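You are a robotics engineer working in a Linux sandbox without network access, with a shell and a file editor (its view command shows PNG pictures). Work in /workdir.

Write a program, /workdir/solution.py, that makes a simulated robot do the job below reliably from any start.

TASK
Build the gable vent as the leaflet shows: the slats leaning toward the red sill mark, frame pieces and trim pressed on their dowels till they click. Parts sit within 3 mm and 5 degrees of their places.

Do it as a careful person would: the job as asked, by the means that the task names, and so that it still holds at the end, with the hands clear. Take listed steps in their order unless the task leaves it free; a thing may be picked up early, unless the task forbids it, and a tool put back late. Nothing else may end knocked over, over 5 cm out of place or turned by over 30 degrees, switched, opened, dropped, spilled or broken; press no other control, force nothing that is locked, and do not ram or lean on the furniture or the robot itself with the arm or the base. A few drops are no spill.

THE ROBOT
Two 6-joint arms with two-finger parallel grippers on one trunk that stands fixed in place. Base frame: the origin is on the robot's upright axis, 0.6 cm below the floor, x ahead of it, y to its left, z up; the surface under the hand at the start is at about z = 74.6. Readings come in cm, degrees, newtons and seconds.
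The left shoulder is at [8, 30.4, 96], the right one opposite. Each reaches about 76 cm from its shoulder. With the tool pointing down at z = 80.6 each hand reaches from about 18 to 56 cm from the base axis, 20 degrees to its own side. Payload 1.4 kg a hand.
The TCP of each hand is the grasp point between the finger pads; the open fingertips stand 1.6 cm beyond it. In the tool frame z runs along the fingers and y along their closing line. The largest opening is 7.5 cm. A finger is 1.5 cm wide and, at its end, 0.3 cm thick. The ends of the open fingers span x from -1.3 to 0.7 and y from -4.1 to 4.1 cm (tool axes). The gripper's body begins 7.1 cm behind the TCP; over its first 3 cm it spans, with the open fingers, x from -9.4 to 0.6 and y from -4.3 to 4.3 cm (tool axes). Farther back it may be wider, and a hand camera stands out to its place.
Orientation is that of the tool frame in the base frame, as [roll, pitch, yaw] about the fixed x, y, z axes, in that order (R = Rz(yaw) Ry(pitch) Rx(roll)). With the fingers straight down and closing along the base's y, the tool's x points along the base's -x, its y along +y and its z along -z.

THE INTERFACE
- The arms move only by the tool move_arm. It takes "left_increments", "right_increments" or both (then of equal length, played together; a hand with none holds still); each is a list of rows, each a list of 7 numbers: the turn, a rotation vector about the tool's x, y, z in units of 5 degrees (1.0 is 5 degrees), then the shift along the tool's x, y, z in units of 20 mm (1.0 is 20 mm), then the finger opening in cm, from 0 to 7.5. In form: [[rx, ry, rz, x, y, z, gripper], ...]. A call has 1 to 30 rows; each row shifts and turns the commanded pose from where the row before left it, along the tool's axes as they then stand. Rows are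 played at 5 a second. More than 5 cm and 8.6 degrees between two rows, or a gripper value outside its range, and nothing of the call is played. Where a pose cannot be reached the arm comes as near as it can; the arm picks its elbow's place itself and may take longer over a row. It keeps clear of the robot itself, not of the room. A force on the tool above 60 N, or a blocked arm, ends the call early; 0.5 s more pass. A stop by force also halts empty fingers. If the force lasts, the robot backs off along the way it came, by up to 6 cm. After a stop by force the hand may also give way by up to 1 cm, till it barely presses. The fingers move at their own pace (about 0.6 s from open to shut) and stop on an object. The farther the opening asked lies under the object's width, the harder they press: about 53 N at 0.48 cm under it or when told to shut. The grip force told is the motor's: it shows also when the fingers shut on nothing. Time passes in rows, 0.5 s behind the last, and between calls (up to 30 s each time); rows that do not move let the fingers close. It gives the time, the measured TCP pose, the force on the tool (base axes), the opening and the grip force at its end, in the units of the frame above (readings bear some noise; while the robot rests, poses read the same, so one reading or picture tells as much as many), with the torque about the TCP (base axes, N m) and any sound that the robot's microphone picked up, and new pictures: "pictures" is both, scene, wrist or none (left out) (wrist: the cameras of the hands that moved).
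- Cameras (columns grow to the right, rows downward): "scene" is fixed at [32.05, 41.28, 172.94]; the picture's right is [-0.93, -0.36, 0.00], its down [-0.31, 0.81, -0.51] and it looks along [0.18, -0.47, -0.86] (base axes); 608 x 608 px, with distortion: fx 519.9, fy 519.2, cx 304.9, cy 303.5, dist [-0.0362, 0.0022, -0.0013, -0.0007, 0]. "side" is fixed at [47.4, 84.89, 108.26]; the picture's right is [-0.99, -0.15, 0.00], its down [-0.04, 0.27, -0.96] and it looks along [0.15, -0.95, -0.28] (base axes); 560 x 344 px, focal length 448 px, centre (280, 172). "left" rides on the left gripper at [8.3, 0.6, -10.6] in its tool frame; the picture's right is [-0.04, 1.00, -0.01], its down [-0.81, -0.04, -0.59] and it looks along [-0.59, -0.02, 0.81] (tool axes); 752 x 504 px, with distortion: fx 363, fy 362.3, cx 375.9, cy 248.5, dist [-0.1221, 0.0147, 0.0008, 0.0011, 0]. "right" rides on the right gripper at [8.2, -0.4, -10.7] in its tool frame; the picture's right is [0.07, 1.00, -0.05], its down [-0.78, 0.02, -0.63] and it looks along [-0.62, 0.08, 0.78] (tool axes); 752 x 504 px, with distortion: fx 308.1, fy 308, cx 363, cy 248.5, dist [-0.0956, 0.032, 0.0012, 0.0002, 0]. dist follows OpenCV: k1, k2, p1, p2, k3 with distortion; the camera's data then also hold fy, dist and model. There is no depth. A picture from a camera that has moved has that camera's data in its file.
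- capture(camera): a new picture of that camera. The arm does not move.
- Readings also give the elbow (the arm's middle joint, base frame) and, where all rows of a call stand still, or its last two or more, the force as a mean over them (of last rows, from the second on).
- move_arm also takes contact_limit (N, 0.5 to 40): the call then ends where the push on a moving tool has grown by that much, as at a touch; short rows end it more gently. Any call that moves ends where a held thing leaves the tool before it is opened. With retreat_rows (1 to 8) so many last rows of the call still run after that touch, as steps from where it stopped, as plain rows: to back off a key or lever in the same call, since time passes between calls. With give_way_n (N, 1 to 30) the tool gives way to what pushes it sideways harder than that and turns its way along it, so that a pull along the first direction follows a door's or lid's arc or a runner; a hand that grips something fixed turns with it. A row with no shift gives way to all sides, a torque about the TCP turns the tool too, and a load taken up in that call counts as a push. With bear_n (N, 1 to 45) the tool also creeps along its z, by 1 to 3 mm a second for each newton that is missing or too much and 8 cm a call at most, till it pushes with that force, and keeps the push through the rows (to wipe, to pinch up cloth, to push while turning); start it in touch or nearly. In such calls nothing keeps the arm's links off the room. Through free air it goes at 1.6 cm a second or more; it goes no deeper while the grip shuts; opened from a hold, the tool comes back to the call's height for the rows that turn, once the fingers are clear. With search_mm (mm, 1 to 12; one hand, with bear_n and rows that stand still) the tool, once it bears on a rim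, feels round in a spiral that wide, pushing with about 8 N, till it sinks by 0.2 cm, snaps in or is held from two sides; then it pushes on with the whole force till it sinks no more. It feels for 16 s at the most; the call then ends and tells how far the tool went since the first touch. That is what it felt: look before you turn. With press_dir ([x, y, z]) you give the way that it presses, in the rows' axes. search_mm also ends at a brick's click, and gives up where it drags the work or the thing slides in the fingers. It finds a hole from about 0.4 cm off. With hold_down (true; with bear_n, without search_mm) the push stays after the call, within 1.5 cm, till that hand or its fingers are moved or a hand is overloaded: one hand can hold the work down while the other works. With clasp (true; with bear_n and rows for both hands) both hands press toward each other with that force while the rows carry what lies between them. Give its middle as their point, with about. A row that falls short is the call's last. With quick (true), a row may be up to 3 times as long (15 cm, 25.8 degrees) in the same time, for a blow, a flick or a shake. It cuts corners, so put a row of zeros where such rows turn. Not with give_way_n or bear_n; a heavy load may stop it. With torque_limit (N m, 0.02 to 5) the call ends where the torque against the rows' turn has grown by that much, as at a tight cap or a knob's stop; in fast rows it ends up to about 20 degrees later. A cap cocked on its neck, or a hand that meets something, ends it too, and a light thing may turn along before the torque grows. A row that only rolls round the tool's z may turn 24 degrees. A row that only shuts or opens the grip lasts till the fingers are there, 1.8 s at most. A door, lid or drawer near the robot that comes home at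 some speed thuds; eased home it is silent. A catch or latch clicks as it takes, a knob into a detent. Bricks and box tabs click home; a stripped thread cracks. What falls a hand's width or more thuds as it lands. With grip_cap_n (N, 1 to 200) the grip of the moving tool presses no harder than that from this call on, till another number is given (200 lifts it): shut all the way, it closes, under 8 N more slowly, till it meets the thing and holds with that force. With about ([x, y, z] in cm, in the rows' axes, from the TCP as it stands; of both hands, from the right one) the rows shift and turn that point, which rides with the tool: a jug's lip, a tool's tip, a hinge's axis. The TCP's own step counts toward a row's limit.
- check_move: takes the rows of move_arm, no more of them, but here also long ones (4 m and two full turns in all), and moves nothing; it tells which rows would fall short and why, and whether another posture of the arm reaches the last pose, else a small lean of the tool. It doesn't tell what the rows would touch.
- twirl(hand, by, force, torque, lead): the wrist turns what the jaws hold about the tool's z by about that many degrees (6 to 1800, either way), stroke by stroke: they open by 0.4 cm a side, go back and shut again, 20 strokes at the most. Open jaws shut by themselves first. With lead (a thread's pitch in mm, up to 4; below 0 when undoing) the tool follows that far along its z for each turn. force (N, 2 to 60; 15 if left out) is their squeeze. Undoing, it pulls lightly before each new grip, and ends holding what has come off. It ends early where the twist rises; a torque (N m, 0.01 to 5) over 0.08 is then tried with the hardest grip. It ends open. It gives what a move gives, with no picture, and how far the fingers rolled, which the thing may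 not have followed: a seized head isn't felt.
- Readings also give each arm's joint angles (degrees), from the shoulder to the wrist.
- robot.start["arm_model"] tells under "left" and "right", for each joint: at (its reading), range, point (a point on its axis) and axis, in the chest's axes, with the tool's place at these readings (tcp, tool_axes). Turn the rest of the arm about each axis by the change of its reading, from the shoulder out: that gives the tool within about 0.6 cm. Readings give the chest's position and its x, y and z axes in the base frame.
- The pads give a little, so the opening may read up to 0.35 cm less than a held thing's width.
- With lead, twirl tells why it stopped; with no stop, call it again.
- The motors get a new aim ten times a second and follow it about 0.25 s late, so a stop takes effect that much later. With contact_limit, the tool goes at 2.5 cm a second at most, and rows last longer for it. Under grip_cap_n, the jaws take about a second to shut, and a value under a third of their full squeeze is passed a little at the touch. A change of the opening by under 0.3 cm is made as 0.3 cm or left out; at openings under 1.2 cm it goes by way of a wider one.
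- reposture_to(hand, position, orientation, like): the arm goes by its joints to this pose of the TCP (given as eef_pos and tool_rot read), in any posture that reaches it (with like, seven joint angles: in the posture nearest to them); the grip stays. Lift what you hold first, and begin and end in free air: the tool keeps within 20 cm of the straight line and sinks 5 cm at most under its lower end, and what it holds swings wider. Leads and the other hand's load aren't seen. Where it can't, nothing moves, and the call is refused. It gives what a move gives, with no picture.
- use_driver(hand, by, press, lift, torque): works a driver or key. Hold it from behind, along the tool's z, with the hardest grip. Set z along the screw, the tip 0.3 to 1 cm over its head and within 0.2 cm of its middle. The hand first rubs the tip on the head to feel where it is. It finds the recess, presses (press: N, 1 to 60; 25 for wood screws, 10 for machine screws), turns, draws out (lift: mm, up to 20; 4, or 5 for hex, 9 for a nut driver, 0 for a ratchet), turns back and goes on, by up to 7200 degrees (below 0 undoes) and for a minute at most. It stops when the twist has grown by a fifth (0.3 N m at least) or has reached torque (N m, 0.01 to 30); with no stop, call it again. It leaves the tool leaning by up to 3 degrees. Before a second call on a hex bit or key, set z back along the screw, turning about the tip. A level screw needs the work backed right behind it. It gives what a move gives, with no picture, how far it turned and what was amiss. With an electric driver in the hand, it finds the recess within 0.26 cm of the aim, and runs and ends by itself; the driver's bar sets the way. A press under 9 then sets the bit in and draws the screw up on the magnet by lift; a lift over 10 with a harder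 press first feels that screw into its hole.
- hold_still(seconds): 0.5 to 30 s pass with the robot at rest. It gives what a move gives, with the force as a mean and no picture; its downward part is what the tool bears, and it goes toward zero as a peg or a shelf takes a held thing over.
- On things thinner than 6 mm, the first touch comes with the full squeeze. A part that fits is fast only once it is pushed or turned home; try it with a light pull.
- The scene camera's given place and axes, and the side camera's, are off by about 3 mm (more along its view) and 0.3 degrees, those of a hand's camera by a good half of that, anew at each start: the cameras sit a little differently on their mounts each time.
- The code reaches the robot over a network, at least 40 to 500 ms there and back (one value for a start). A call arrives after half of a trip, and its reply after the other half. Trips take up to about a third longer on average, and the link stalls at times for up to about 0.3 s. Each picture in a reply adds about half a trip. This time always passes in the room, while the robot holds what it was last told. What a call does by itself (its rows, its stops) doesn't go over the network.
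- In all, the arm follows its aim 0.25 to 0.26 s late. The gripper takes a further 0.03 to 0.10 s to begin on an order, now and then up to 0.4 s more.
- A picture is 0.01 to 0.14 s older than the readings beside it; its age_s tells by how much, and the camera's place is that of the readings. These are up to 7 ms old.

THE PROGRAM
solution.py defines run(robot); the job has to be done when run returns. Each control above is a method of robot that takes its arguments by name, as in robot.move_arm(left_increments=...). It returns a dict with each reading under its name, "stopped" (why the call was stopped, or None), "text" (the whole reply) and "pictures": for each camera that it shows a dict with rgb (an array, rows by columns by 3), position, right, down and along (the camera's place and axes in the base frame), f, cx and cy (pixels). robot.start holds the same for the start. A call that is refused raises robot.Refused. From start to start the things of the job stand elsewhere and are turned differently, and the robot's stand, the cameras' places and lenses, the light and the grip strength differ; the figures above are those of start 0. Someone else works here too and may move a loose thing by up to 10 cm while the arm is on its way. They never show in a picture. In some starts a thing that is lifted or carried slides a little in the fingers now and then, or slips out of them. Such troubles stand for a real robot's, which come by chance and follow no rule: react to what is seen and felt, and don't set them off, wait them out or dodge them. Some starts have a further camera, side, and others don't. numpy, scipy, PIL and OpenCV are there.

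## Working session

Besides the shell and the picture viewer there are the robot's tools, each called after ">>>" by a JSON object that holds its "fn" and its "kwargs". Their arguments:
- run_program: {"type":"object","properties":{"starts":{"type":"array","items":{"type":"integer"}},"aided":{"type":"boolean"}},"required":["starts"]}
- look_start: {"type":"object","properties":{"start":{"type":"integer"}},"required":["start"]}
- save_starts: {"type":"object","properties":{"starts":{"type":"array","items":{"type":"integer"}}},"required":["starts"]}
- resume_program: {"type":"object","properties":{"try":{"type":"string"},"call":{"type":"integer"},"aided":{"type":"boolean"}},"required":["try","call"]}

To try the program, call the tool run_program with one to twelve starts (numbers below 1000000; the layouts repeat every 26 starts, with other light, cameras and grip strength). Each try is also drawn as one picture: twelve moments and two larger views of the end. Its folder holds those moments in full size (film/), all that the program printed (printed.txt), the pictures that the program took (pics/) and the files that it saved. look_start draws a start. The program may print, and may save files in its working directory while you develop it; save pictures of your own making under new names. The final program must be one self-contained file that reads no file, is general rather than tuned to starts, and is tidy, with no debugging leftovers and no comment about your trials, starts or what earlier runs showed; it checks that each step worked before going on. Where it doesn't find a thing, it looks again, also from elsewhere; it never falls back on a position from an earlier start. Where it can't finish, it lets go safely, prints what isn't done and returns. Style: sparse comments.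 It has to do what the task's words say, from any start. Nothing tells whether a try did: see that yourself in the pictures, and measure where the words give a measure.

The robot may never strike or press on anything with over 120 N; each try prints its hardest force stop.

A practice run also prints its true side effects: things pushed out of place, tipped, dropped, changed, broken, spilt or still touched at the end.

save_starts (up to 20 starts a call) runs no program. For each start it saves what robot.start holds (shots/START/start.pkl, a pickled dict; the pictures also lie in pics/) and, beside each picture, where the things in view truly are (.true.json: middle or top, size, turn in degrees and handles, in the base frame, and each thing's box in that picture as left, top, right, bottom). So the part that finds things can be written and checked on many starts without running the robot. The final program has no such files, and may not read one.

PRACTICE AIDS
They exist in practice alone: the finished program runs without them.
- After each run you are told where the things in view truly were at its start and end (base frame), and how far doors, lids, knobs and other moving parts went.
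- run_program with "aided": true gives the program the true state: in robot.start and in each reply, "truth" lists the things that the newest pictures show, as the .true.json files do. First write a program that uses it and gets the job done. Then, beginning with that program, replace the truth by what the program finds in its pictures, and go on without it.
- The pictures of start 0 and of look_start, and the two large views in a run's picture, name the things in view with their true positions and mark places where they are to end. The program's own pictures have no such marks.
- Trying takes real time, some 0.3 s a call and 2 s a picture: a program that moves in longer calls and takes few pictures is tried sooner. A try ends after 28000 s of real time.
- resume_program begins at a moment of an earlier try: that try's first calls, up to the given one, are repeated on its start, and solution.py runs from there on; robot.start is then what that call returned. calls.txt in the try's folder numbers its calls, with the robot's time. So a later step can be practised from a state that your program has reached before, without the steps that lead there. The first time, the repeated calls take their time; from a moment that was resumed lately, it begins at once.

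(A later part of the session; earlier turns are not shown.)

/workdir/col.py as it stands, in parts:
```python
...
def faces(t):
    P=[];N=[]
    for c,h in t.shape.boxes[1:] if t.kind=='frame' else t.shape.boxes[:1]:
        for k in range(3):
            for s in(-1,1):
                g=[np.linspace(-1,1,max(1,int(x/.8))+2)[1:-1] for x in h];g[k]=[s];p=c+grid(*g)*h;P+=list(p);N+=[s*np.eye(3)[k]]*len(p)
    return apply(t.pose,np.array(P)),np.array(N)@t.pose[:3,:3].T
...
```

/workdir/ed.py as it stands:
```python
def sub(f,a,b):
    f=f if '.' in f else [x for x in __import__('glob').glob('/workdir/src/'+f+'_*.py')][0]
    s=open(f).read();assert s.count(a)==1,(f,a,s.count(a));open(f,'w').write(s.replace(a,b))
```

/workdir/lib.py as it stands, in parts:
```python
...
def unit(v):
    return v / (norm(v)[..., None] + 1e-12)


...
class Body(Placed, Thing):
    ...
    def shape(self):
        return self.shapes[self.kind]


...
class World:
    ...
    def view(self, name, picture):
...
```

```bash
cd /workdir && cat src/h_motion.py src/i_survey.py
```

```text
# ---------------------------------------------------------------- moving and looking


class Mishap(Exception):
    """A step didn't go as planned; `place` is where to look."""

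    def __init__(self, what, place=None):
        super().__init__(what)
        self.place = place


class Rig:
    def __init__(self, robot):
        self.robot, self.world = robot, World(robot.start)
        self.planner, self.arms = Planner(self.world), self.world.arms
        self.reply, self.sounds = robot.start, ""

    def take(self, reply):
        self.reply = reply
        self.sounds += str(reply.get("heard", ""))
        for side, arm in self.arms.items():
            arm.q, arm.width = inverse(side, read_pose(reply, side)), reply[side + "_width"]
            arm.visit(arm.q)

    def play(self, arm, aims, rest=1, **options):
        """Sends the arm's aim through these postures, one row each unless a step is too long for that."""
        aims = [arm.aim, *aims]
        aims = np.vstack([arm.aim, *(joint_steps(arm.side, a, b, 4.8, 8.4) for a, b in zip(aims, aims[1:])),
                          *[aims[-1]] * rest])
        poses = forward(arm.side, aims)
        steps = between(np.eye(4), inv(poses[:-1]) @ poses[1:]) / (5, 5, 5, 2, 2, 2)
        rows = np.c_[steps.round(7), np.full(len(steps), arm.opening)].tolist()
        for k in range(0, len(rows), 30):
            self.take(self.robot.move_arm(**{arm.side + "_increments": rows[k:k + 30]}, **options))
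            arm.aim = aims[:k + 31][-1]
            trouble = self.reply["stopped"] or next((v for k, v in self.reply.items() if "out of reach" in k), None)
            if trouble:
                arm.aim, arm.goal, arm.droop = arm.q, arm.q, np.zeros(6)
            for hand in self.arms.values():
                if hand.held and hand.width < hand.clasp / 2:
                    part, hand.held = hand.held, None
                    part.forget()
                    raise Mishap(f"the {part.kind} slipped out of the fingers", hand.pose[:3, 3])
            if trouble:
                raise Mishap(f"the {arm.side} arm was stopped: {trouble}", arm.pose[:3, 3])

    def follow(self, arm, path):
        """Moves through free air, and learns from where the joints come to rest."""
        arm.unsettle(False)
        self.play(arm, arm.lead(np.array(path), arm.q))
        arm.droop = np.clip(arm.droop + 0.6 * np.clip(path[-1] - arm.q, -2, 2), -4, 4)

    def push(self, arm, tools, forces, point):
        """Goes through poses while exerting these forces at a point, which is given in tool axes."""
        path = arm.solve(np.array(tools))
        gives = [arm.give(q, force, apply(forward(arm.side, q), point)) for q, force in zip(path + arm.errors[0], forces)]
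        arm.unsettle(True)
        self.play(arm, arm.lead(path, arm.goal) + gives)

    def travel(self, arm, goal):
        width = arm.width if arm.held else max(arm.width, arm.opening)
        stops, safe = self.planner.route(arm, goal, width)
        other = self.world.other(arm)
        if not safe and not other.held and abs(other.q - other.rest).max() > 5:
            self.go_through(other, self.planner.route(other, other.rest, other.width)[0])
            stops, safe = self.planner.route(arm, goal, width)
        if not safe:
            raise Mishap(f"no free way for the {arm.side} arm")
        self.go_through(arm, stops)

    def go_through(self, arm, stops):
        path = []
        for a, b in zip([arm.q, *stops], stops):
            if abs(b - a).max() > 0.3 or b is stops[-1]:
                near = b + (a - b) * min(0.5, 2.5 / (abs(b - a).max() + 1e-9))
                path += [*joint_steps(arm.side, a, near, 3.2, 7), (near + b) / 2, b]
        self.follow(arm, path)

    def glide(self, arm, tool, cm=1.0):
        path = arm.solve(line(arm.pose, tool, cm, 4))
        if slack(path).min() < min(-1, slack(arm.q) - 1):
            raise Mishap(f"out of the {arm.side} arm's reach")
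        self.follow(arm, path)

    def settle(self, arm, tool, tolerance, points=((0, 0, TIP),), loose=np.zeros(3), tries=6):
        """Corrects till the points, in tool axes, are where they should be; along `loose` it matters less."""
        for left in range(tries, -1, -1):
            off = apply(arm.pose, points) - apply(tool, points)
            error = norm(off - 0.6 * np.outer(off @ loose, loose)).max()
            if error < tolerance or not left:
                return error
            self.glide(arm, tool)

    def grip(self, arm, opening):
        arm.opening = float(np.clip(opening, 0, WIDEST))
        self.play(arm, [], 2)

    def look(self, *cameras, focus=None):
        self.take(self.robot.hold_still(seconds=0.5))
        views = [self.world.view(name, self.robot.capture(camera=name)["pictures"][name]) for name in cameras]
        self.world.study(views, focus)
        return views

    def park(self, *arms):
        for arm in arms or self.arms.values():
            if arm.held:
                self.travel(arm, arm.solve(shift(8 * Z) @ self.planner.resting_place(arm)))
            elif abs(arm.q - arm.rest).max() > 5:
                self.travel(arm, arm.rest)

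    def watch(self, arm, points, normals, headroom, seen=0, postures=()):
        q, better = self.planner.viewpoint(arm, points, normals, headroom, seen, postures)
        stops, safe = ([], False) if q is None else self.planner.route(arm, q, WIDEST)
        if not safe:
            return seen
        arm.opening = WIDEST
        self.go_through(arm, stops)
        return better


# ---------------------------------------------------------------- keeping track of the things

SLANTS = unit(np.array([(-1, 0, 1.5), (0, 1, 1.5), (0, -1, 1.5), (1, 0, 1.5)]))
SEEN = 0.46
SEARCHES = [(["frame"], 0.5), (["board"], 0.3), (["left jamb", "right jamb"], 0.56), (["slat"], 0.56), (["long trim"], 0.56),
            (["rail"], 0.56), (["short trim"], 0.56)]


def evidence(bodies, views):
    return sum((view.met.get(body, 0) for view in views for body in bodies), np.zeros((2, 2)))


def gone(bodies, views):
    met = evidence(bodies, views)
    return met[0, 1] > 25 and agreement(met) < SEEN


class Surveyor(Rig):
    surveyed = False

    def tour(self, points, count):
        """Pictures of points from all sides, so many by each free hand."""
        normals, points = np.tile(SLANTS, (len(points), 1)), np.repeat(points, len(SLANTS), 0)
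        views, seen, free = [], np.zeros(len(points)), [arm for arm in self.arms.values() if not arm.held]
        for arm in free:
            own = points[:, 1] * SIDE[arm.side] > (points[:, 1] * SIDE[arm.side]).max() - 130 / len(free)
            for _ in range(count):
                seen[own] = self.watch(arm, points[own], normals[own], 15, seen[own])
                views += self.look(arm.side)
            self.park(arm)
        return views

    def find_frame(self):
        world = self.world
        for attempt in range(6):
            for view in self.tour(self.table_points(), 1) if attempt > 3 else self.look("scene"):
                Finder(world, [view]).find(["frame"], 0.42)
            if world.frame.local is not None:
                return
            for arm in self.arms.values():
                self.travel(arm, arm.rest + (RANDOM.uniform(-35, 35), 0, 0, 0, 0, 0))
        raise Mishap("the frame is nowhere to be seen")

    def table_points(self):
        return grid(range(26, 75, 8), range(-56, 57, 8), [self.world.table + 2])

    def survey(self, near=None):
        """Looks round a place, and over the whole table if that isn't enough, for all that has no place or has left it."""
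        world, views = self.world, []
        self.park()
        if world.frame.local is None:
            self.find_frame()
            views += self.look("scene") + self.tour(apply(world.frame.pose, world.frame.shape.dowels * 1.3), 1)
            world.balance_colours(views)
        else:
            views += self.look("scene")
        if near is not None:
            views += self.tour(near * (1, 1, 0) + grid((-10, 0, 10), (-10, 0, 10), [world.table + 2]), 2)
            self.take_stock(views)
        if near is None or any(body.local is None for body in (world.frame, *world.parts)):
            self.take_stock(views + self.tour(self.table_points(), 4))
        self.surveyed = True

    def take_stock(self, views):
        world, frame = self.world, self.world.frame
        world.balance_colours(views)
        if frame.local is not None and len(world.stack(frame)) > 1 and gone(world.stack(frame), views):
            moves = grid(*[range(-12, 13, 4)] * 2, range(-30, 31, 15))
            starts = shift(moves * (1, 1, 0)) @ frame.pose @ turn("z", moves[:, 2])
            if not world.trace(views[:1], frame, starts, (0.1, 0.1, 5), (1.5, 1.5, 0.1)):
                raise Mishap("the vent isn't where it was")
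        for body in world.known():
            if not body.fixed and not isinstance(body.parent, Arm) and len(world.stack(body)) == 1 and gone([body], views):
                body.forget()
        finder = Finder(world, views)
        world.study(views)
        for slanted in (False, True):
            # The boards' rims are surer once it is known what lies over them.
            for board in world.boards if slanted and world.edge is None else ():
                board.forget()
            for kinds, least in SEARCHES:
                if finder.find(kinds, least - 0.08 * slanted, slanted):
                    world.study(views)
        if frame.local is None:
            raise Mishap("the frame is nowhere to be seen")
        if world.edge is None:
            world.edge = finder.table_edge()
        world.farthest = max(world.farthest, *(apply(b.pose, b.shape.hull)[:, 0].max() + 2 for b in world.known()))

    def confirm(self, body, *cameras):
        views = self.look(*cameras, focus=body)
        if isinstance(body.parent, Arm) and agreement(evidence([body], views)) < SEEN + 0.08:
            hand, slips = body.parent.pose, grid((-3, -1.5, 0, 1.5, 3), range(-45, 46, 15), (0, 1.2))
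            starts = hand @ shift(slips * Z) @ turn("y", slips[:, 1]) @ body.local @ shift(slips[:, :1] * Y)
            if self.world.trace(views, body, starts, (1.5, 6, 1.5), (0.6, 0.15, 0.6), hand):
                views = self.look(*cameras, focus=body)
        if agreement(evidence([body], views)) < SEEN:
            raise Mishap(f"the {body.kind} isn't where it should be", body.middle)
        return views
```

```bash
cd /workdir && cat src/j_job.py
```

```text
# ---------------------------------------------------------------- the job

CLICK = re.compile("snap|click")
# One corner goes in first and is laid against its wall, then the other end comes down: depth, tilt, shift along the part.
THREADING = [(0.1, 4, -0.25), (0.4, 4, -0.25), (0.4, 4, 0), (0.4, 4, 0.2), (0.4, 3, 0.22), (0.45, 2, 0.22), (0.5, 1, 0.22),
             (0.55, 0, 0.18)]


class Fitting:
    """A part's way into its seat: at the height `walls` it gets between its neighbours, at `pins` onto its dowels."""

    def __init__(self, world, seat, part, flip):
        self.world, self.seat, self.part, self.flip = world, seat, part, flip
        lean = np.radians(LEAN)
        walls = {"slat": JAMB[2] / np.cos(lean) + SLAT[2] + SLAT[0] * np.tan(lean), "rail": 2 * JAMB[2],
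                 "short trim": 2 * LONG_TRIM[2]}
        self.walls, self.pins = world.size * walls.get(part.kind, 0), world.size * DOWEL_HEIGHT * (part.kind != "slat")
        self.top, self.feet = max(self.walls, self.pins), np.array([(0, -0.8, -1), (0, 0.8, -1)]) * part.shape.half
        self.up = self.pose(0)[:3, 2]

    def pose(self, height, tilt=0.0, along=0.0):
        """A tilt raises the end at -y if it is positive, the other one if not."""
        corner = np.array([0, np.sign(tilt), -1]) * self.part.shape.half
        return self.world.seat_pose(self.seat) @ twist(np.array([-tilt, 0, 0, 0, along, height]), corner) @ self.flip

    def tool(self, *place):
        return self.pose(*place) @ inv(self.part.local)

    @property
    def ends(self):
        return apply(self.part.local, self.feet)

    def offsets(self):
        return apply(inv(self.pose(0)) @ self.part.pose, self.feet) - self.feet

    def heights(self):
        return self.offsets()[:, 2]

    def entered(self):
        return (abs(self.offsets()) < (0.45, 0.45, 0.85 * self.pins or 3)).all()


class Job(Surveyor):
    def __init__(self, robot):
        super().__init__(robot)
        self.steps = leaflet()
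        self.seats = list(itertools.chain(*self.steps))

    def build(self):
        self.persist(self.bring_frame)
        for seat in self.seats:
            self.persist(self.fill, seat)
        self.park()

    def persist(self, step, *args):
        mishap = None
        for attempt in range(9):
            try:
                for arm in self.arms.values():
                    if arm.held and attempt % 2 == 0:
                        self.set_down(arm)
                if mishap or self.world.edge is None:
                    self.survey(mishap and mishap.place)
                return step(*args)
            except Mishap as error:
                print(mishap := error)
        raise mishap

    def fill(self, seat):
        fitting = self.occupant(seat)
        if not fitting:
            arm = next((arm for arm in self.arms.values() if arm.held), None) or self.fetch(seat)
            fitting = self.mount(self.get_ready(arm, seat), seat)
        self.secure(fitting)
        seat.part = fitting.part

    def occupant(self, seat):
        for part in self.world.known():
            if part.kind == seat.kind and not isinstance(part.parent, Arm):
                for fitting in (Fitting(self.world, seat, part, flip) for flip in part.shape.flips[:2]):
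                    if fitting.entered():
                        return fitting
        return None

    def close_on(self, part, grasp):
        """Takes hold of a part that lies free or is held out by the other hand."""
        world, arm, giver = self.world, grasp.arm, part.parent if isinstance(part.parent, Arm) else None

        def tool(back):
            return part.pose @ grasp.tool @ shift(-back * Z)

        if not giver:
            self.park(world.other(arm))
        arm.opening, planned = grasp.opening, part.middle
        self.travel(arm, arm.solve(tool(grasp.depth + 3.5)))
        part.doubt(0.4, 0.08)
        views = self.confirm(part, arm.side, giver.side if giver else "scene")
        neighbours = [b for b in world.known(part, *world.boards) if norm(b.middle - planned) < 20 and not self.surveyed]
        if not giver and (norm(part.middle - planned) > 1 or any(gone([b], views) for b in neighbours)):
            raise Mishap(f"things have moved near the {part.kind}", planned)
        try:
            self.glide(arm, tool(grasp.depth + 0.7))
            self.settle(arm, tool(grasp.depth + 0.7), 0.13, loose=arm.pose[:3, 2], tries=3)
            self.glide(arm, tool(0), 0.7)
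            if self.settle(arm, tool(0), 0.15, tries=2) > 0.6:
                raise Mishap(f"the fingers didn't get round the {part.kind}", planned)
            pose = part.pose
            self.grip(arm, 0)
            if not -0.5 < arm.width - grasp.width < 1.5:
                raise Mishap(f"missed the {part.kind}", planned)
        except Mishap:
            self.planner.failed_grasps.append(tool(0))
            self.grip(arm, grasp.opening)
            self.withdraw(arm, -arm.pose[:3, 2], grasp.depth + 3.5)
            raise
        skew = apart(grasp.tool, grasp.squared)[1]
        offset = (inv(arm.pose) @ pose @ grasp.tool)[:3, 3] * (1, 0, 1)
        part.put(arm.pose @ shift(offset) @ inv(grasp.squared), np.array((0.7, 2, 0.7)) + skew / 4,
                 np.array((0.15, 0.1, 0.15)) + skew / 60, arm, arm.pose)
        arm.held, arm.clasp, self.surveyed = part, min(arm.width, grasp.width), False
        if giver:
            self.let_go(giver, 2.5)
            self.withdraw(giver, -giver.pose[:3, 2], 6)

    def let_go(self, arm, wider):
        arm.held = None
        self.grip(arm, arm.width + wider)

    def withdraw(self, arm, direction, distance):
        """Moves straight out, then bends toward the shoulder as far as the reach demands."""
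        home = unit((shoulder(arm.side) - arm.pose[:3, 3]) * (1, 1, 0))
        share = np.linspace(0, 1, int(distance / 1.2) + 3)[1:, None]
        paths = [arm.solve(shift(part * distance * (share * direction + share ** 2 * bend * home)) @ arm.pose)
                 for part in (1, 0.6, 0.3) for bend in (0, 0.2, 0.5, 1)]
        self.follow(arm, next((p for p in paths if slack(p).min() > min(0, slack(arm.q) - 1)), paths[-1]))

    def set_down(self, arm):
        part, tool = arm.held, self.planner.resting_place(arm)
        self.travel(arm, arm.solve(shift(8 * Z) @ tool))
        self.glide(arm, shift(-0.4 * Z) @ tool, 0.7)
        part.forget()
        self.let_go(arm, 1.5)
        self.withdraw(arm, unit(Z - arm.pose[:3, 2]), 8)

    def bring_frame(self):
        frame = self.world.frame
        for _ in range(5):
            grasp, way = self.planner.frame_move(self.steps)
            if grasp is None:
                return
            arm = grasp.arm
            self.close_on(frame, grasp)
            goal = shift((self.world.table + frame.shape.half[2] - way[-1, 2, 3]) * Z) @ way[-1]
            stops = [frame.pose, *way, goal]
            try:
                self.follow(arm, arm.solve(np.vstack([line(a, b, 1.2, 4) for a, b in zip(stops, stops[1:])]) @ inv(frame.local)))
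            finally:
                frame.put(goal, (0.02, 0.02, 3), (0.7, 0.7, 0.02))
                self.let_go(arm, grasp.opening - arm.width)
                self.withdraw(arm, unit(Z - arm.pose[:3, 2]), 9)
            self.confirm(frame, arm.side, "scene")

    def fetch(self, seat):
        seated = [other.part for other in self.seats]
        parts = [part for part in self.world.known(*seated) if part.kind == seat.kind]
        options = [(grasp, part) for part in parts if (grasp := self.planner.first_grasp(part, seat)) and grasp.cost < NO]
        if not options:
            raise Mishap(f"no grasp on a {seat.kind}", parts[0].middle if parts else None)
        grasp, part = min(options, key=lambda o: o[0].cost)
        self.close_on(part, grasp)
        self.withdraw(grasp.arm, Z, 7)
        return grasp.arm

    def get_ready(self, arm, seat):
        """Passes the part from hand to hand till one holds it so that it can be seated."""
        part = arm.held
        for limit in (14, 20, 30, NO):
            part.doubt((0.5, 3, 0.5), (0.25, 0.05, 0.25), arm.pose)
            self.confirm(part, arm.side, "scene")
            cost = self.planner.seating(arm, seat)[0]
            if cost < limit:
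                return arm
            _, pose, grasp = self.planner.handover(arm, part, seat, inv(part.local)[None], arm.width, np.zeros(1))
            if grasp.cost >= NO > cost:
                return arm
            if grasp.cost >= NO or limit == NO:
                raise Mishap(f"no way to hand the {part.kind} over", part.middle)
            self.travel(arm, arm.solve(pose @ inv(part.local)))
            part.doubt((0.5, 3, 0.5), (0.2, 0.05, 0.2), arm.pose)
            self.confirm(part, arm.side, "scene")
            if norm(apply(part.pose, part.shape.hull) - apply(pose, part.shape.hull)).max() < 2:
                self.close_on(part, grasp)
                self.park(arm)
                arm = grasp.arm

    def mount(self, arm, seat):
        """Sets the held part onto its dowels or into its slots, and lets go."""
        world, part, helper = self.world, arm.held, self.world.other(arm)
        _, flip, release = self.planner.seating(arm, seat)
        fitting, self.sounds = Fitting(world, seat, part, flip), ""
        self.park(helper)
        self.travel(arm, arm.solve(fitting.tool(fitting.top + 2.5)))
        spots = grid((-1, 1), (-1, -0.5, 0.5, 1), (-1, 1))
        sides = unit(spots * (1, 0.2, 0) @ fitting.pose(0)[:3, :3].T + 0.8 * Z)
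        postures = [arm.solve(fitting.tool(height)) for height in (fitting.top, -1)]
        self.watch(helper, apply(fitting.pose(fitting.top), spots * part.shape.half), sides, 8, postures=postures)
        try:
            self.insert(arm, fitting, release + 0.2)
        except Mishap:
            self.withdraw(arm, fitting.up, fitting.top + 3)
            raise
        part.put(fitting.pose(0.2 if fitting.pins else 0), (1, 0.3, 0.1), (0.03, 0.05, 0.3 + release), world.frame)
        self.let_go(arm, 0.8)
        part.fixed = bool(fitting.pins and CLICK.search(self.sounds))
        self.withdraw(arm, fitting.up, 7)
        self.check(part, 0.5)
        return fitting

    def check(self, part, doubt):
        """Looks with both hands at a part and at the frame, either of which may have been shifted."""
        frame = self.world.frame
        if isinstance(part.parent, Arm):
            part.doubt(doubt * np.array((0.5, 4, 0.5)), doubt * np.array((0.35, 0.04, 0.35)), part.parent.pose)
        frame.doubt((0, 0, 0.5 * doubt), (0.2 * doubt, 0.2 * doubt, 0))
        if gone(self.world.stack(frame), self.confirm(part, *self.arms)):
            raise Mishap("the frame has moved", frame.middle)

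    def insert(self, arm, fitting, last):
        self.check(fitting.part, 1.3)
        first = max((1, -1), key=lambda end: slack(arm.solve(fitting.tool(fitting.top + 1, 4 * end))))
        for attempt in range(12):
            height = fitting.heights().max()
            if height < last + (0.4 if fitting.pins else 0.9):
                return
            if self.planner.seating(arm, fitting.seat)[0] > NO + 15:
                break
            outside, end = 0 < fitting.walls < height + 0.25, first * (-1) ** (attempt // 2)
            if outside or fitting.pins:
                height, lean = (fitting.walls, (4 * end, -0.25 * end)) if outside else (fitting.pins, ())
                if attempt == 0 or outside:
                    self.glide(arm, fitting.tool(height + 0.8, *lean), 0.6)
                    self.settle(arm, fitting.tool(height + 0.45, *lean), 0.12, fitting.ends, fitting.up, 3)
                    self.check(fitting.part, 0.25)
                stray = shift(RANDOM.normal(0, 0.012 * attempt, 3) * (1, 1, 0))
                self.settle(arm, stray @ fitting.tool(height + 0.2, *lean), 0.07 + 0.03 * outside, fitting.ends, fitting.up, 10)
            if outside:
                self.push(arm, [fitting.tool(height - depth, tilt * end, along * end) for depth, tilt, along in THREADING],
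                          np.zeros((len(THREADING), 3)), Z)
                height -= THREADING[-1][0]
            goal = fitting.pins + 0.6 if 0 < fitting.pins < height - 1 else last
            self.slide(arm, fitting, height, goal, (3.5 if goal == last and fitting.pins else 1.5) + attempt / 2)
            self.check(fitting.part, 1)
        raise Mishap(f"the {fitting.seat.name} doesn't go in", self.world.frame.middle)

    def slide(self, arm, fitting, start, end, newtons):
        """Pushes a part in along its way, and eases off where it has got to."""
        share = np.linspace(0, 1, 7 + int(start - end))[1:]
        self.push(arm, [fitting.tool(start + (end - start) * s ** 1.3) for s in share],
                  -np.outer(newtons * share ** 2.5, fitting.up), fitting.ends.mean(0))
        height = np.clip(fitting.heights().mean() + 0.1, end, fitting.top)
        self.push(arm, [fitting.tool(height)] * 2, -np.outer((newtons / 2, 0.3), fitting.up), fitting.ends.mean(0))

    def secure(self, fitting):
        """Presses a part home: till it clicks or, a slat, till it is seen to be down."""
        part = fitting.part
        (centre, half), holes = part.shape.boxes[0], part.shape.holes
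        span = holes[0] if fitting.pins else 0.6 * half * Y
        for share, most in ((0, 52), (1, 36), (-1, 36), (0, 60)):
            if part.fixed or not fitting.pins and fitting.heights().max() < 0.2:
                break
            place = span * (1, share, 0) + (centre + half) * Z
            part.fixed = self.press(fitting, place, range(12, most + 1, 8) if fitting.pins else (3, most / 6))
            part.doubt((1, 0.2, 0), (0, 0, 0.2))
            self.check(part, 0.5)
        if not part.fixed and fitting.heights().max() > (0.1 if fitting.pins else 0.3):
            raise Mishap(f"the {fitting.seat.name} isn't home", part.middle)
        if fitting.pins:
            part.put(fitting.pose(0), 0.15, 0.03, self.world.frame)
        else:
            part.put(part.pose, (0.3, 1.5, 0.3), 0.06, self.world.frame)
        part.fixed = True

    def press(self, fitting, place, forces):
        """Bears on a place of a part with the shut fingers, harder and harder; tells whether it clicked."""
        part = fitting.part
        cost, arm, tool = self.planner.pressing(apply(part.pose, place), forces[-1] * 0.7)
        if cost >= NO:
            raise Mishap(f"no way to press the {part.kind}", part.middle)
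        grip, point = inv(part.pose) @ tool, apply(inv(tool) @ part.pose, place)
        self.park(self.world.other(arm))
        arm.opening = 0
        self.travel(arm, arm.solve(shift(3 * Z) @ tool))
        self.confirm(part, arm.side)
        if not fitting.entered():
            raise Mishap(f"the {fitting.seat.name} has left its place", part.middle)
        tool, self.sounds, newtons = part.pose @ grip, "", 0
        try:
            self.glide(arm, shift(0.7 * Z) @ tool)
            self.settle(arm, shift(0.3 * Z) @ tool, 0.12, loose=Z, tries=3)
            for force in forces:
                self.push(arm, [tool] * 3, -np.outer(np.linspace(newtons, force, 3), Z), point)
                newtons = force
                if CLICK.search(self.sounds):
                    break
            self.push(arm, [tool] * 7, -np.outer(np.linspace(newtons, 0, 7), Z), point)
        except Mishap as mishap:
            print(mishap)
        self.withdraw(arm, Z, 7)
        return bool(CLICK.search(self.sounds))

    def give_up(self):
        for step, arm in itertools.product((self.set_down, self.park), self.arms.values()):
            try:
                if arm.held or step == self.park:
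                    step(arm)
            except (Mishap, self.robot.Refused) as error:
                print(error)


def run(robot):
    job = Job(robot)
    try:
        job.build()
    except (Mishap, robot.Refused) as error:
        print("Stopping:", error)
        job.give_up()
    missing = [seat.name for seat in job.seats if not seat.part]
    print("Not done: " + ", ".join(missing) if missing else "The vent is built.")
```

```bash
cd /workdir && cat dev.py hook.py bm.py xr.py rp.py t_r.py ck.py smoke.py build.py ed.py lb lg ov; df -h . | tail -1; du -sh runs
```

```text
import pickle,time,os
np.set_printoptions(precision=2,suppress=True,linewidth=200)
REC=open('rec.pkl','wb');LOG=open('log.txt','w');DEPTH_=[0];CALLS=[0];T0=time.time()
import builtins
def log(*a): builtins.print(f'{CALLS[0]:3d}'+' '*DEPTH_[0],*a,file=LOG,flush=True)
def brief(a):
    if isinstance(a,Arm): return a.side[0].upper()
    if isinstance(a,Body): return f'{a.kind}@{np.round(a.middle).astype(int) if a.local is not None else None}'
    if isinstance(a,Seat): return '>'+a.name
    if isinstance(a,Grasp): return f'G({a.arm.side[0]} c{a.cost:.1f} {a.x.round(1)})'
    if isinstance(a,(float,np.floating)): return f'{a:.2f}'
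    if isinstance(a,(bool,np.bool_,str)): return str(a)
    if isinstance(a,tuple): return ' '.join(map(brief,a))
    return ''
def trace(cls,*names):
    for n in names:
        if not hasattr(cls,n): continue
        def w(self,*a,_f=getattr(cls,n),_n=n,**k):
            if cls is not Planner: log(_n,brief(a))
            DEPTH_[0]+=1;t=time.process_time()
            try: r=_f(self,*a,**k)
            except Mishap as e:
                if not hasattr(e,'told'): log('MISHAP',e);e.told=1
                raise
            finally: DEPTH_[0]-=1
            if cls is Planner: log(_n,brief(a),'->',brief(r),f'{time.process_time()-t:.1f}s')
            return r
        setattr(cls,n,w)
_gi=Grasp.__init__
def gi(self,arm,handle,x,cost): _gi(self,arm,handle,x,cost);self.x=x
Grasp.__init__=gi
def overlay(v,things):
    im=v.rgb[...,::-1].copy();cv2.drawContours(im,cv2.findContours(v.blocked,1,1)[0],-1,(120,0,0),1)
    for t in things:
        col={'left jamb':(255,0,0),'right jamb':(0,0,255),'rail':(255,0,255),'slat':(0,255,0),'frame':(255,255,0),'board':(0,255,255)}.get(t.kind,(255,100,0))
        for p in v.project(outline(v,t,[o for o in things if o is not t],6)[0]): cv2.circle(im,tuple(np.rint(p*16).astype(int).tolist()),9,col,-1,cv2.LINE_AA,4)
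    return im
_st=World.study;os.makedirs('ov',exist_ok=True)
def st(self,views,focus=None):
    l0=focus and focus.local;_st(self,views,focus)
    for v in views:
        n=v.arm.side[0] if v.arm else 's'
        log('see',n,' '.join(f'{b.kind[:2].upper() if b is focus else b.kind[:2]}{q*100:.0f}/{c:.0f}' for b,(q,c) in ((b,(agreement(m),m[0,1])) for b,m in v.met.items()) if c>100 or q<.45 and c>30 or b is focus or b.kind=='frame'),between(np.eye(4),inv(l0)@focus.local) if focus and v is views[-1] else '')
        cv2.imwrite(f'ov/{CALLS[0]:03d}{n}.jpg',overlay(v,[b.at(b.pose) for b in self.known()]))
World.study=st
class Spy:
    def __init__(s,robot): s.r=robot;s.start=robot.start;s.Refused=robot.Refused;s.truth=robot.start.get('truth');s.keys=set(robot.start)|{'left_mean force','right_mean force'}
    def __getattr__(s,n):
        if n[0]=='_': raise AttributeError(n)
        def f(**k):
            r=getattr(s.r,n)(**k);CALLS[0]+=1
            pickle.dump((CALLS[0],n,k,{a:b for a,b in r.items() if a!='pictures'}),REC);REC.flush()
            if n=='capture': s.truth=r.get('truth')
            for key in r:
                if key not in s.keys and key!='taken' and 'allow a turn' not in key or key=='stopped' and r[key]: log('!!',key,':',str(r[key])[:200])
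            return r
        return f
trace(Planner,'frame_move')
trace(Job,*[n for n in vars(Job) if n[0]!='_' and n not in('withdraw','slide','let_go','check','occupant','persist','build','secure','insert')])
trace(Surveyor,'survey','take_stock')
def report(w):
    import sys;sys.path.insert(0,'/workdir');import dv,tr
    T,sz=dv.from_truth(tr.truth(int(os.getcwd().split('start')[-1])%26));o='';ft=[x for x in T if x.kind=='frame'][0];off=w.frame.middle-ft.middle
    for b in w.bodies:
        if b.local is None: o+=f' [{b.kind} NONE]';continue
        x=min((x for x in T if x.kind==b.kind),key=lambda x:norm(x.middle-b.middle),default=b)
        d=norm(x.middle+off-b.middle);a=min(apart(b.pose@f,x.pose)[1] for f in b.shape.flips)
        o+=f' {b.kind[:2]}{b.grade*100:.0f}'+(f'({d:.1f},{a:.0f}/{getattr(x,"tilt",0):.0f})' if d>.7 or abs(a-getattr(x,"tilt",0))>4 else '')
    return f'sz{w.size-sz:+.3f} off{off} edge{w.edge}'+o
def true_of(job,kind,near):
    N={'screened back frame':'frame','cedar slat':'slat','frame rail':'rail'}
    T=[t for t in job.robot.truth or [] if N.get(t['name'],t['name'])==kind]
    t=min(T,key=lambda t:norm(np.array(t['centre'])-near),default=None)
    return t and (t['centre'],t['yaw'],t['tilt'])
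def checkpoint(job,name):
    r,job.robot=job.robot,None;pickle.dump(job,open(f'ck_{CALLS[0]}.pkl','wb'));job.robot=r;log('CHECKPOINT',name)
class _P(pickle.Pickler):
    def persistent_id(s,o):
        if isinstance(o,type) and globals().get(o.__name__) is o and o.__module__==Job.__module__: return o.__name__
class _U(pickle.Unpickler):
    def persistent_load(s,n): return globals()[n]
def checkpoint(job,name,*extra):
    r,job.robot=job.robot,None;_P(open(f'ck_{CALLS[0]}.pkl','wb')).dump((job,*extra));job.robot=r;log('CHECKPOINT',name)
def restore(robot,f):
    job,*extra=_U(open(f,'rb')).load();job.robot=Spy(robot);return (job,*extra)
_se=Rig.settle
def se(self,*a,**k):
    c=CALLS[0];e=_se(self,*a,**k);log(f'settle {e:.2f}/{a[2]} in {CALLS[0]-c}');return e
Rig.settle=se
_he=Fitting.heights
def he(self):
    import sys;log('offs' if sys._getframe(1).f_code.co_name=='insert' else 'felt',*self.offsets());return _he(self)
Fitting.heights=he
def guarded(f):
    def g(robot):
        try: f(robot)
        except Exception:
            import traceback;log('CRASH',traceback.format_exc()[-700:])
    return g
_fi=Job.persist
def fi(self,step,*a):
    if a: checkpoint(self,a[0].name)
    _fi(self,step,*a)
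    if a: log('truth',true_of(self,a[0].kind,a[0].part.middle),true_of(self,'frame',0))
Job.persist=fi
_bf=Job.bring_frame
def bf(self):
    if not hasattr(self,'rep'): self.rep=1;log(report(self.world));checkpoint(self,'surveyed')
    _bf(self)
Job.bring_frame=bf
_sg=Planner.seating
def sg(self,*a):
    import sys;r=_sg(self,*a)
    if sys._getframe(1).f_code.co_name=='get_ready' or r[0]>NO: log(f'seating {r[0]:.1f} rel {r[2]}')
    return r
Planner.seating=sg
_tr=World.trace
def tr_(self,v,b,*a):
    l=b.local;r=_tr(self,v,b,*a);log('TRACE',r,between(np.eye(4),inv(l)@b.local));return r
World.trace=tr_
_fd=Finder.find
def fd(self,*a):
    k=self.world.known();r=_fd(self,*a)
    if self.world.edge is not None:
        for b in self.world.known(*k): log('found',brief(b),f'{b.grade:.2f}',b.pose[2,:3])
    return r
Finder.find=fd
def print(*a):
    if not isinstance(a[0],Mishap): log('PRINT',*a)
_run=run
@guarded
def run(robot):
    _run(Spy(robot));import resource;log(f'END {time.time()-T0:.0f}s {time.process_time():.0f}cpu MB',resource.getrusage(0).ru_maxrss//1024)
import zlib,io
os.makedirs('st',exist_ok=True);_IN=[0]
def dumper(cls,n):
    f=getattr(cls,n)
    def w(self,*a,**k):
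        if not _IN[0]:
            for arm in self.arms.values(): arm.lens.rgb=arm.lens.light=arm.lens.slopes=None
            r,p,self.robot,self.reply=self.robot,self.reply,None,None;b=io.BytesIO();_P(b).dump((self,n,a));self.robot,self.reply=r,p
            open(f'st/{CALLS[0]:04d}.z','wb').write(zlib.compress(b.getvalue(),1))
        _IN[0]+=1
        try: return f(self,*a,**k)
        finally: _IN[0]-=1
    setattr(cls,n,w)
dumper(Job,'check');dumper(Surveyor,'confirm')
# bm.py 'glob of run dirs' [every] [tag]: replays each dumped check/confirm with the current lib and compares with the truth
import os;os.environ['OMP_NUM_THREADS']=os.environ['OPENBLAS_NUM_THREADS']='1'
from ck import *
import zlib,io,xr,multiprocessing as mp
cv2.setNumThreads(1)
N={'screened back frame':'frame','cedar slat':'slat','frame rail':'rail'}
class Still:
    def __init__(s,E,i):
        s.h=E.R[i][3];s.p={};s.truth=[];i+=1
        while i<len(E.R) and E.R[i][1]=='capture': s.p[E.R[i][2]['camera']]=E.pics[i];s.truth+=E.R[i][3].get('truth') or [];i+=1
    def hold_still(s,**k): return s.h
    def capture(s,camera): return {'pictures':{camera:xr.picture(s.p[camera])}}
_E={}
def load(f):
    d=f.split('/st/')[0]
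    if d not in _E: _E.clear();_E[d]=xr.Exact(d)
    job,n,a=U(io.BytesIO(zlib.decompress(open(f,'rb').read()))).load();job.robot=Still(_E[d],int(f[-6:-2]));return job,n,a
def mid(b,w): return apply(b.pose,Z*w.size*(.5 if len(b.shape.dowels) else 0))
def error(job,b):
    w=job.world;T=job.robot.truth
    tf=[t for t in T if N.get(t['name'])=='frame'];tb=min((t for t in T if N.get(t['name'],t['name'])==b.kind),key=lambda t:norm(t['centre']-b.middle),default=None)
    if not tf or not tb: return np.full(4,np.nan)
    e=(mid(b,w)-mid(w.frame,w)-np.subtract(tb['centre'],tf[0]['centre']))@b.pose[:3,:3]
    return np.r_[e,np.degrees(np.arccos(min(1,abs(b.pose[2,2]))))-min(tb['tilt'],180-tb['tilt'])]
def one(f):
    job,n,a=load(f);b=a[0];vs=[];look=job.look
    job.look=lambda *c,**k:vs.append(look(*c,**k)) or vs[-1]
    e0=error(job,b);m=''
    try: getattr(job,n)(*a)
    except lib.Mishap as x: m=str(x)
    where='seated' if b.parent is job.world.frame else 'free' if b.parent is None else 'mount' if n=='check' else 'held'
    return f,b.kind.split()[-1],where,e0,error(job,b),m,lib.agreement(lib.evidence([b],vs[-1])),lib.agreement(lib.evidence(job.world.stack(job.world.frame),vs[-1])),len(vs)
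def show(R):
    for k in sorted({r[1:3] for r in R if r[1]!='frame'}):
        S=[r for r in R if r[1:3]==k];E=np.array([r[4] for r in S if not r[5] and np.isfinite(r[4][0])]).reshape(-1,4);e=norm(E[:,:3])
        if len(e): print(f'{k[0]:5}{k[1]:7}{len(S):4d} bias',np.median(E,0),f'rms {np.sqrt(np.mean(np.minimum(e,.5)**2)):.3f} >.25:{(e>.25).sum()} >.4:{(e>.4).sum()} mis {sum(bool(r[5]) for r in S)} q',np.percentile([r[6] for r in S],(3,10,50)))
    print('stack q',np.percentile([r[7] for r in R if r[2] in('mount','seated')],(0,3,10,50)))
    print(' '.join(r[0].split('start')[1].replace('/st/',':')[:-2]+r[1][0]+r[2][0]+(f'M{r[6]:.2f}' if r[5] else f'{norm(r[4][:3]):.2f}') for r in R if r[5] or norm(r[4][:3])>(.3 if r[2] in('mount','seated') else .5))[:1500])
if __name__=='__main__':
    fs=sorted(glob.glob(sys.argv[1]+'/st/*.z'))[::int(sys.argv[2]) if len(sys.argv)>2 else 1]
    with mp.Pool(2) as p: R=p.map(one,fs,20)
    pickle.dump(R,open(f'/tmp/bm_{sys.argv[3] if len(sys.argv)>3 else 0}.pkl','wb'));show(R)
# exact replay of a recorded run, with the state dumps of hook.py
import sys,os,glob,json,pickle,numpy as np
from PIL import Image
def records(d):
    f=open(d+'/rec.pkl','rb');o=[]
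    while True:
        try: o.append(pickle.load(f))
        except EOFError: return o
def picture(f):
    p=json.load(open(f[:-4]+'.json'));p['rgb']=np.array(Image.open(f).convert('RGB'));return p
class Exact:
    class Refused(Exception): pass
    def __init__(s,d):
        s.R=records(d);s.i=0;s.bad=0
        pics=[p for p in sorted(glob.glob(d+'/pics/*.png'),key=lambda f:int(f.split('/')[-1].split('_')[0])) if not p.split('/')[-1].startswith('000')]
        s.pics=dict(zip([j for j,r in enumerate(s.R) if r[1]=='capture'],pics))
    def __getattr__(s,n):
        def f(**k):
            c,m,k0,r=s.R[s.i];assert m==n,(c,m,n)
            if n=='move_arm' and not s.bad and not all(np.shape(k[a])==np.shape(k0.get(a)) and np.allclose(k[a],k0[a],atol=1e-3) for a in k): s.bad=1;print('diverged at',c)
            if n=='capture': r={**r,'pictures':{k['camera']:picture(s.pics[s.i])}}
            s.i+=1;return r
        return f
if __name__=='__main__':
    d=os.path.abspath(sys.argv[1]);R=Exact(d);R.start=pickle.load(open(f"/workdir/shots/{d.split('start')[-1]}/start.pkl",'rb'))
    t='/tmp/xr_start'+d.split('start')[-1];os.makedirs(t,exist_ok=True);os.chdir(t)
    src=open(d+'/solution.py').read().replace("cv2.imwrite(f'ov","0 and cv2.imwrite(f'ov")+open('/workdir/hook.py').read()
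    g={'__name__':'sol'};exec(compile(src,'sol','exec'),g);g['run'](R);os.system(f'rm -rf {d}/st; mv st {d}/; tail -n 2 log.txt')
# replays the survey of a recorded run with the current code
from dv import *
import lib,tr,json,sys,resource,time
from PIL import Image
class Replay:
    class Refused(Exception): pass
    def __init__(s,d):
        s.d=d;s.R=list(rec(d));s.i=0;s.pics=sorted(glob.glob(d+'/pics/*.png'),key=lambda f:int(f.split('/')[-1].split('_')[0]))
        s.start=pickle.load(open(d+'/start.pkl','rb')) if glob.glob(d+'/start.pkl') else pickle.load(open(f"shots/{d.split('start')[-1]}/start.pkl",'rb'))
        s.pics=[p for p in s.pics if not p.split('/')[-1].startswith('000')]
    def nxt(s,n): return next(j for j in range(s.i,len(s.R)) if s.R[j][1]==n)
    def move_arm(s,**k): return s.R[s.nxt('hold_still')][3]
    def hold_still(s,**k): s.i=s.nxt('hold_still')+1;return s.R[s.i-1][3]
    def capture(s,camera):
        f=s.pics.pop(0);assert camera in f,(camera,f)
        p=json.load(open(f[:-4]+'.json'));p['rgb']=np.array(Image.open(f).convert('RGB'));return {'pictures':{camera:p}}
def mb(): return resource.getrusage(0).ru_maxrss//1024,round(time.process_time())
if __name__=='__main__':
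    job=lib.Job(Replay(sys.argv[1]));print(mb());job.survey();print(mb())
    T,sz=from_truth(tr.truth(int(sys.argv[1].split('start')[-1])));w=job.world
    off=w.frame.middle-[x for x in T if x.kind=='frame'][0].middle
    print([b.middle-off for b in w.boards],[t['centre'] for t in tr.truth(int(sys.argv[1].split('start')[-1])) if 'board' in t['name']])
    g,way=job.planner.frame_move(job.steps);print(mb(),way[-1,:3,3],heading(way[-1,:2,0]),w.edge)
    job.planner.first_grasp(w.parts[0],job.seats[0]);print(mb())
@guarded
def run(robot):
    job,=restore(robot,open('/workdir/resume.txt').read().strip());job.planner=Planner(job.world)
    for seat in job.seats:
        if not seat.part: job.persist(job.fill,seat)
    job.park();log('END')
from dv import *
import lib,sys
class U(pickle.Unpickler):
    def persistent_load(s,n): return getattr(lib,n)
def ck(run,s,n=None):
    fs=sorted(glob.glob(f'runs/{run}_start{s}/ck_*.pkl'),key=lambda f:(f[:9],-int(f.split('ck_')[1][:-4])))
    return U(open(f'runs/{run}_start{s}/ck_{n}.pkl' if n else fs[-1],'rb')).load()[0]
import runpy,pickle,os
os.makedirs('/tmp/x_start0',exist_ok=True);os.chdir('/tmp/x_start0')
class R:
    start=pickle.load(open('/workdir/shots/0/start.pkl','rb'));n=0
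    class Refused(Exception): pass
    def __getattr__(s,n):
        def f(**k):
            R.n+=1
            if R.n>12: raise R.Refused('enough')
            return {**R.start,'stopped':None}
        return f
runpy.run_path('/workdir/solution.py')['run'](R())
os.system('tail -n 8 log.txt')
import glob,sys
src=''.join(open(f).read() for f in sorted(glob.glob('/workdir/src/*.py')))
open('/workdir/lib.py','w').write(src)
if len(sys.argv)>1:
    open('/workdir/solution.py','w').write(src.rstrip()+'\n' if sys.argv[1]=='final' else src+''.join(open(f).read() for f in sys.argv[1:]))
def sub(f,a,b):
    f=f if '.' in f else [x for x in __import__('glob').glob('/workdir/src/'+f+'_*.py')][0]
    s=open(f).read();assert s.count(a)==1,(f,a,s.count(a));open(f,'w').write(s.replace(a,b))
#!/bin/bash
# brief log of the newest run: seats, mishaps
n=${1:-$(ls /workdir/runs | tail -1 | cut -c1-3)}
for d in /workdir/runs/${n}_*; do echo "== $d"; python3 - $d <<'P'
import sys,re
o='';n=0;h=0
for l in open(sys.argv[1]+'/log.txt'):
    w=l.split()
    if len(w)<2: continue
    if w[1]=='CHECKPOINT': o+=f' {w[0]}:'+''.join(x[:2] for x in w[2:])
    elif w[1]=='offs': o+='.'
    elif w[1]=='close_on': o+='<'+l.split('G(')[1][0]+l.split(' c')[-1].split('.')[0]
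    elif w[1]=='press': o+='p'
    elif 'heard' in l: o+='!' if 'snap' in l else '['+l.split(':',1)[1].strip()+']'
    elif w[1] in('MISHAP','TRACE','found','PRINT','END','CRASH','!!') or not w[0].isdigit() or 'NONE' in l: o+='\n  '+' '.join(w)[:170]+' |'
print(o)
P
done
#!/bin/bash
# lg [start] : log of the newest run (of that start) without sightings
d=$(ls -d /workdir/runs/*start${1:-*} | tail -1); echo $d; grep -v ' see ' $d/log.txt | cut -c1-260
#!/bin/bash
# ov RUN START cols scale names...
d=/workdir/runs/$1_start$2/ov; c=$3; s=$4; shift 4; f=""
for n in "$@"; do [ -f $d/$n.jpg ] && f="$f $d/$n.jpg" || echo "no $n"; done
rm -f /workdir/v/m.png; python3 /workdir/mont.py $c $s $f
/dev/vda        252G  8.4G   73G  11% /
6.3G	runs
```

```bash
cd /workdir && cp -r src /tmp/src_ctx6_start && python3 build.py && time python3 bm.py 'runs/026_*' 1 base
```

```text
jamb free     13 bias [ 0.02 -0.04  0.05  0.12] rms 0.138 >.25:0 >.4:0 mis 0 q [0.75 0.76 0.8 ]
jamb held     24 bias [ 0.05 -0.02  0.05 -0.23] rms 0.133 >.25:1 >.4:0 mis 0 q [0.64 0.66 0.76]
jamb mount    39 bias [-0.03 -0.05  0.03  0.18] rms 0.107 >.25:0 >.4:0 mis 0 q [0.73 0.73 0.78]
jamb seated   36 bias [-0.01 -0.03  0.05  0.22] rms 0.095 >.25:0 >.4:0 mis 0 q [0.69 0.72 0.79]
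rail free     13 bias [ 0.01 -0.01  0.06  0.37] rms 0.137 >.25:0 >.4:0 mis 0 q [0.77 0.78 0.85]
rail held     22 bias [ 0.03 -0.03  0.08  0.  ] rms 0.175 >.25:1 >.4:1 mis 0 q [0.62 0.69 0.78]
rail mount    64 bias [-0.    0.03  0.05 -0.2 ] rms 0.235 >.25:12 >.4:12 mis 0 q [0.58 0.63 0.72]
rail seated   36 bias [ 0.   -0.02  0.04  0.22] rms 0.093 >.25:0 >.4:0 mis 0 q [0.61 0.7  0.76]
slat free     34 bias [0.01 0.03 0.07 0.3 ] rms 0.169 >.25:3 >.4:1 mis 0 q [0.62 0.65 0.81]
slat held     49 bias [0.02 0.01 0.13 0.54] rms 0.345 >.25:34 >.4:16 mis 0 q [0.52 0.61 0.76]
slat mount    98 bias [-0.03  0.    0.03 -0.28] rms 0.165 >.25:9 >.4:3 mis 2 q [0.5  0.57 0.76]
slat seated   37 bias [ 0.01  0.02  0.05 -0.23] rms 0.227 >.25:8 >.4:5 mis 0 q [0.65 0.68 0.8 ]
trim free     20 bias [-0.03 -0.03 -0.02  0.75] rms 0.182 >.25:2 >.4:0 mis 0 q [0.74 0.79 0.87]
trim held     30 bias [-0.03 -0.01  0.04  0.46] rms 0.225 >.25:8 >.4:3 mis 1 q [0.57 0.65 0.78]
trim mount    74 bias [-0.01 -0.02  0.04 -0.44] rms 0.124 >.25:1 >.4:0 mis 0 q [0.71 0.74 0.81]
trim seated   52 bias [-0.01 -0.01  0.03  0.29] rms 0.108 >.25:0 >.4:0 mis 0 q [0.71 0.78 0.83]
stack q [0.55 0.65 0.68 0.74]
0:0042ffM0.20 0:0380sh0.61 0:0460sh0.58 1:0392sh0.54 1:0660thM0.43 1:0675th0.85 2:0312sh0.58 2:0331sm1.54 2:0336ss0.30 2:0348sh0.69 2:0383sh0.80 2:0421sh0.54 5:0297rm0.63 5:0312rm0.62 5:0327rm0.55 5:0342rm0.65 5:0357rm0.56 5:0372rm0.61 5:0387rm0.60 5:0402rm0.66 5:0417rm0.67 5:0432rm0.64 5:0447rm0.65 5:0462rm0.65 5:0477rh0.89 5:0632sh0.59 5:0658sm0.34 5:0665sm0.35 5:0683ss0.51 5:0695ss0.66 5:0699ss0.48 5:0708ss0.48 5:0712ss0.48 5:0720ss0.35 5:0888sm1.33 5:0924smM0.41 5:0987smM0.43 5:1036sm0.32 5:1041sm1.02 7:0351sh1.42 7:0392sh0.74
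real	2m6.755s
user	4m8.217s
sys	0m0.988s
```

```bash
cd /workdir && cat > /tmp/e.py <<'E'
from ed import sub
sub('c','''    index = np.flatnonzero(np.diff(np.floor''','''    facing = np.einsum("nfk,nk->nf", shape.faces, unit(points - view.eye) @ R).max(1)
    share *= (facing > 0.08) | ~shape.faces[:, 1].any(1)
    index = np.flatnonzero(np.diff(np.floor''')
E
PYTHONPATH=. python3 /tmp/e.py; python3 build.py; python3 bm.py 'runs/026_*' 1 a | grep -v free
```

```text
jamb held     24 bias [ 0.05 -0.02  0.05 -0.21] rms 0.134 >.25:1 >.4:0 mis 0 q [0.63 0.65 0.76]
jamb mount    39 bias [-0.04 -0.05  0.03  0.18] rms 0.106 >.25:0 >.4:0 mis 0 q [0.71 0.74 0.77]
jamb seated   36 bias [-0.01 -0.03  0.05  0.22] rms 0.096 >.25:0 >.4:0 mis 0 q [0.7  0.73 0.79]
rail held     22 bias [ 0.03 -0.03  0.08 -0.04] rms 0.184 >.25:2 >.4:1 mis 0 q [0.65 0.7  0.76]
rail mount    64 bias [-0.01  0.03  0.05 -0.1 ] rms 0.200 >.25:8 >.4:8 mis 0 q [0.59 0.61 0.72]
rail seated   36 bias [ 0.   -0.02  0.04  0.26] rms 0.093 >.25:0 >.4:0 mis 0 q [0.62 0.68 0.77]
slat held     49 bias [0.01 0.04 0.17 0.58] rms 0.346 >.25:32 >.4:16 mis 0 q [0.54 0.58 0.75]
slat mount    98 bias [-0.02  0.    0.04 -0.16] rms 0.166 >.25:8 >.4:3 mis 1 q [0.52 0.57 0.76]
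slat seated   37 bias [ 0.01  0.02  0.03 -0.51] rms 0.225 >.25:8 >.4:5 mis 0 q [0.64 0.67 0.77]
trim held     30 bias [-0.04  0.01  0.05  0.52] rms 0.226 >.25:8 >.4:3 mis 1 q [0.57 0.65 0.78]
trim mount    74 bias [-0.01 -0.03  0.04 -0.44] rms 0.124 >.25:1 >.4:0 mis 0 q [0.71 0.74 0.81]
trim seated   52 bias [-0.01 -0.01  0.03  0.29] rms 0.108 >.25:0 >.4:0 mis 0 q [0.71 0.78 0.83]
stack q [0.36 0.65 0.68 0.74]
0:0042ffM0.20 0:0380sh0.52 0:0460sh0.63 0:0538sh0.58 1:0392sh0.52 1:0660thM0.31 1:0675th0.89 2:0312sh0.56 2:0331smM0.56 2:0348sh0.56 2:0383sh0.62 2:0421sh0.55 5:0297rm0.50 5:0312rm0.52 5:0327rm0.53 5:0342rm0.63 5:0357rm0.55 5:0372rm0.58 5:0402rm0.64 5:0417rm0.64 5:0477rh0.84 5:0632sh0.70 5:0658sm0.39 5:0665sm0.43 5:0670ss0.32 5:0683ss0.55 5:0695ss0.72 5:0699ss0.48 5:0708ss1.31 5:0712ss0.47 5:0720ss0.36 5:0888sm0.73 5:0987sm0.37 5:1007sm0.33 7:0472sm0.59
```

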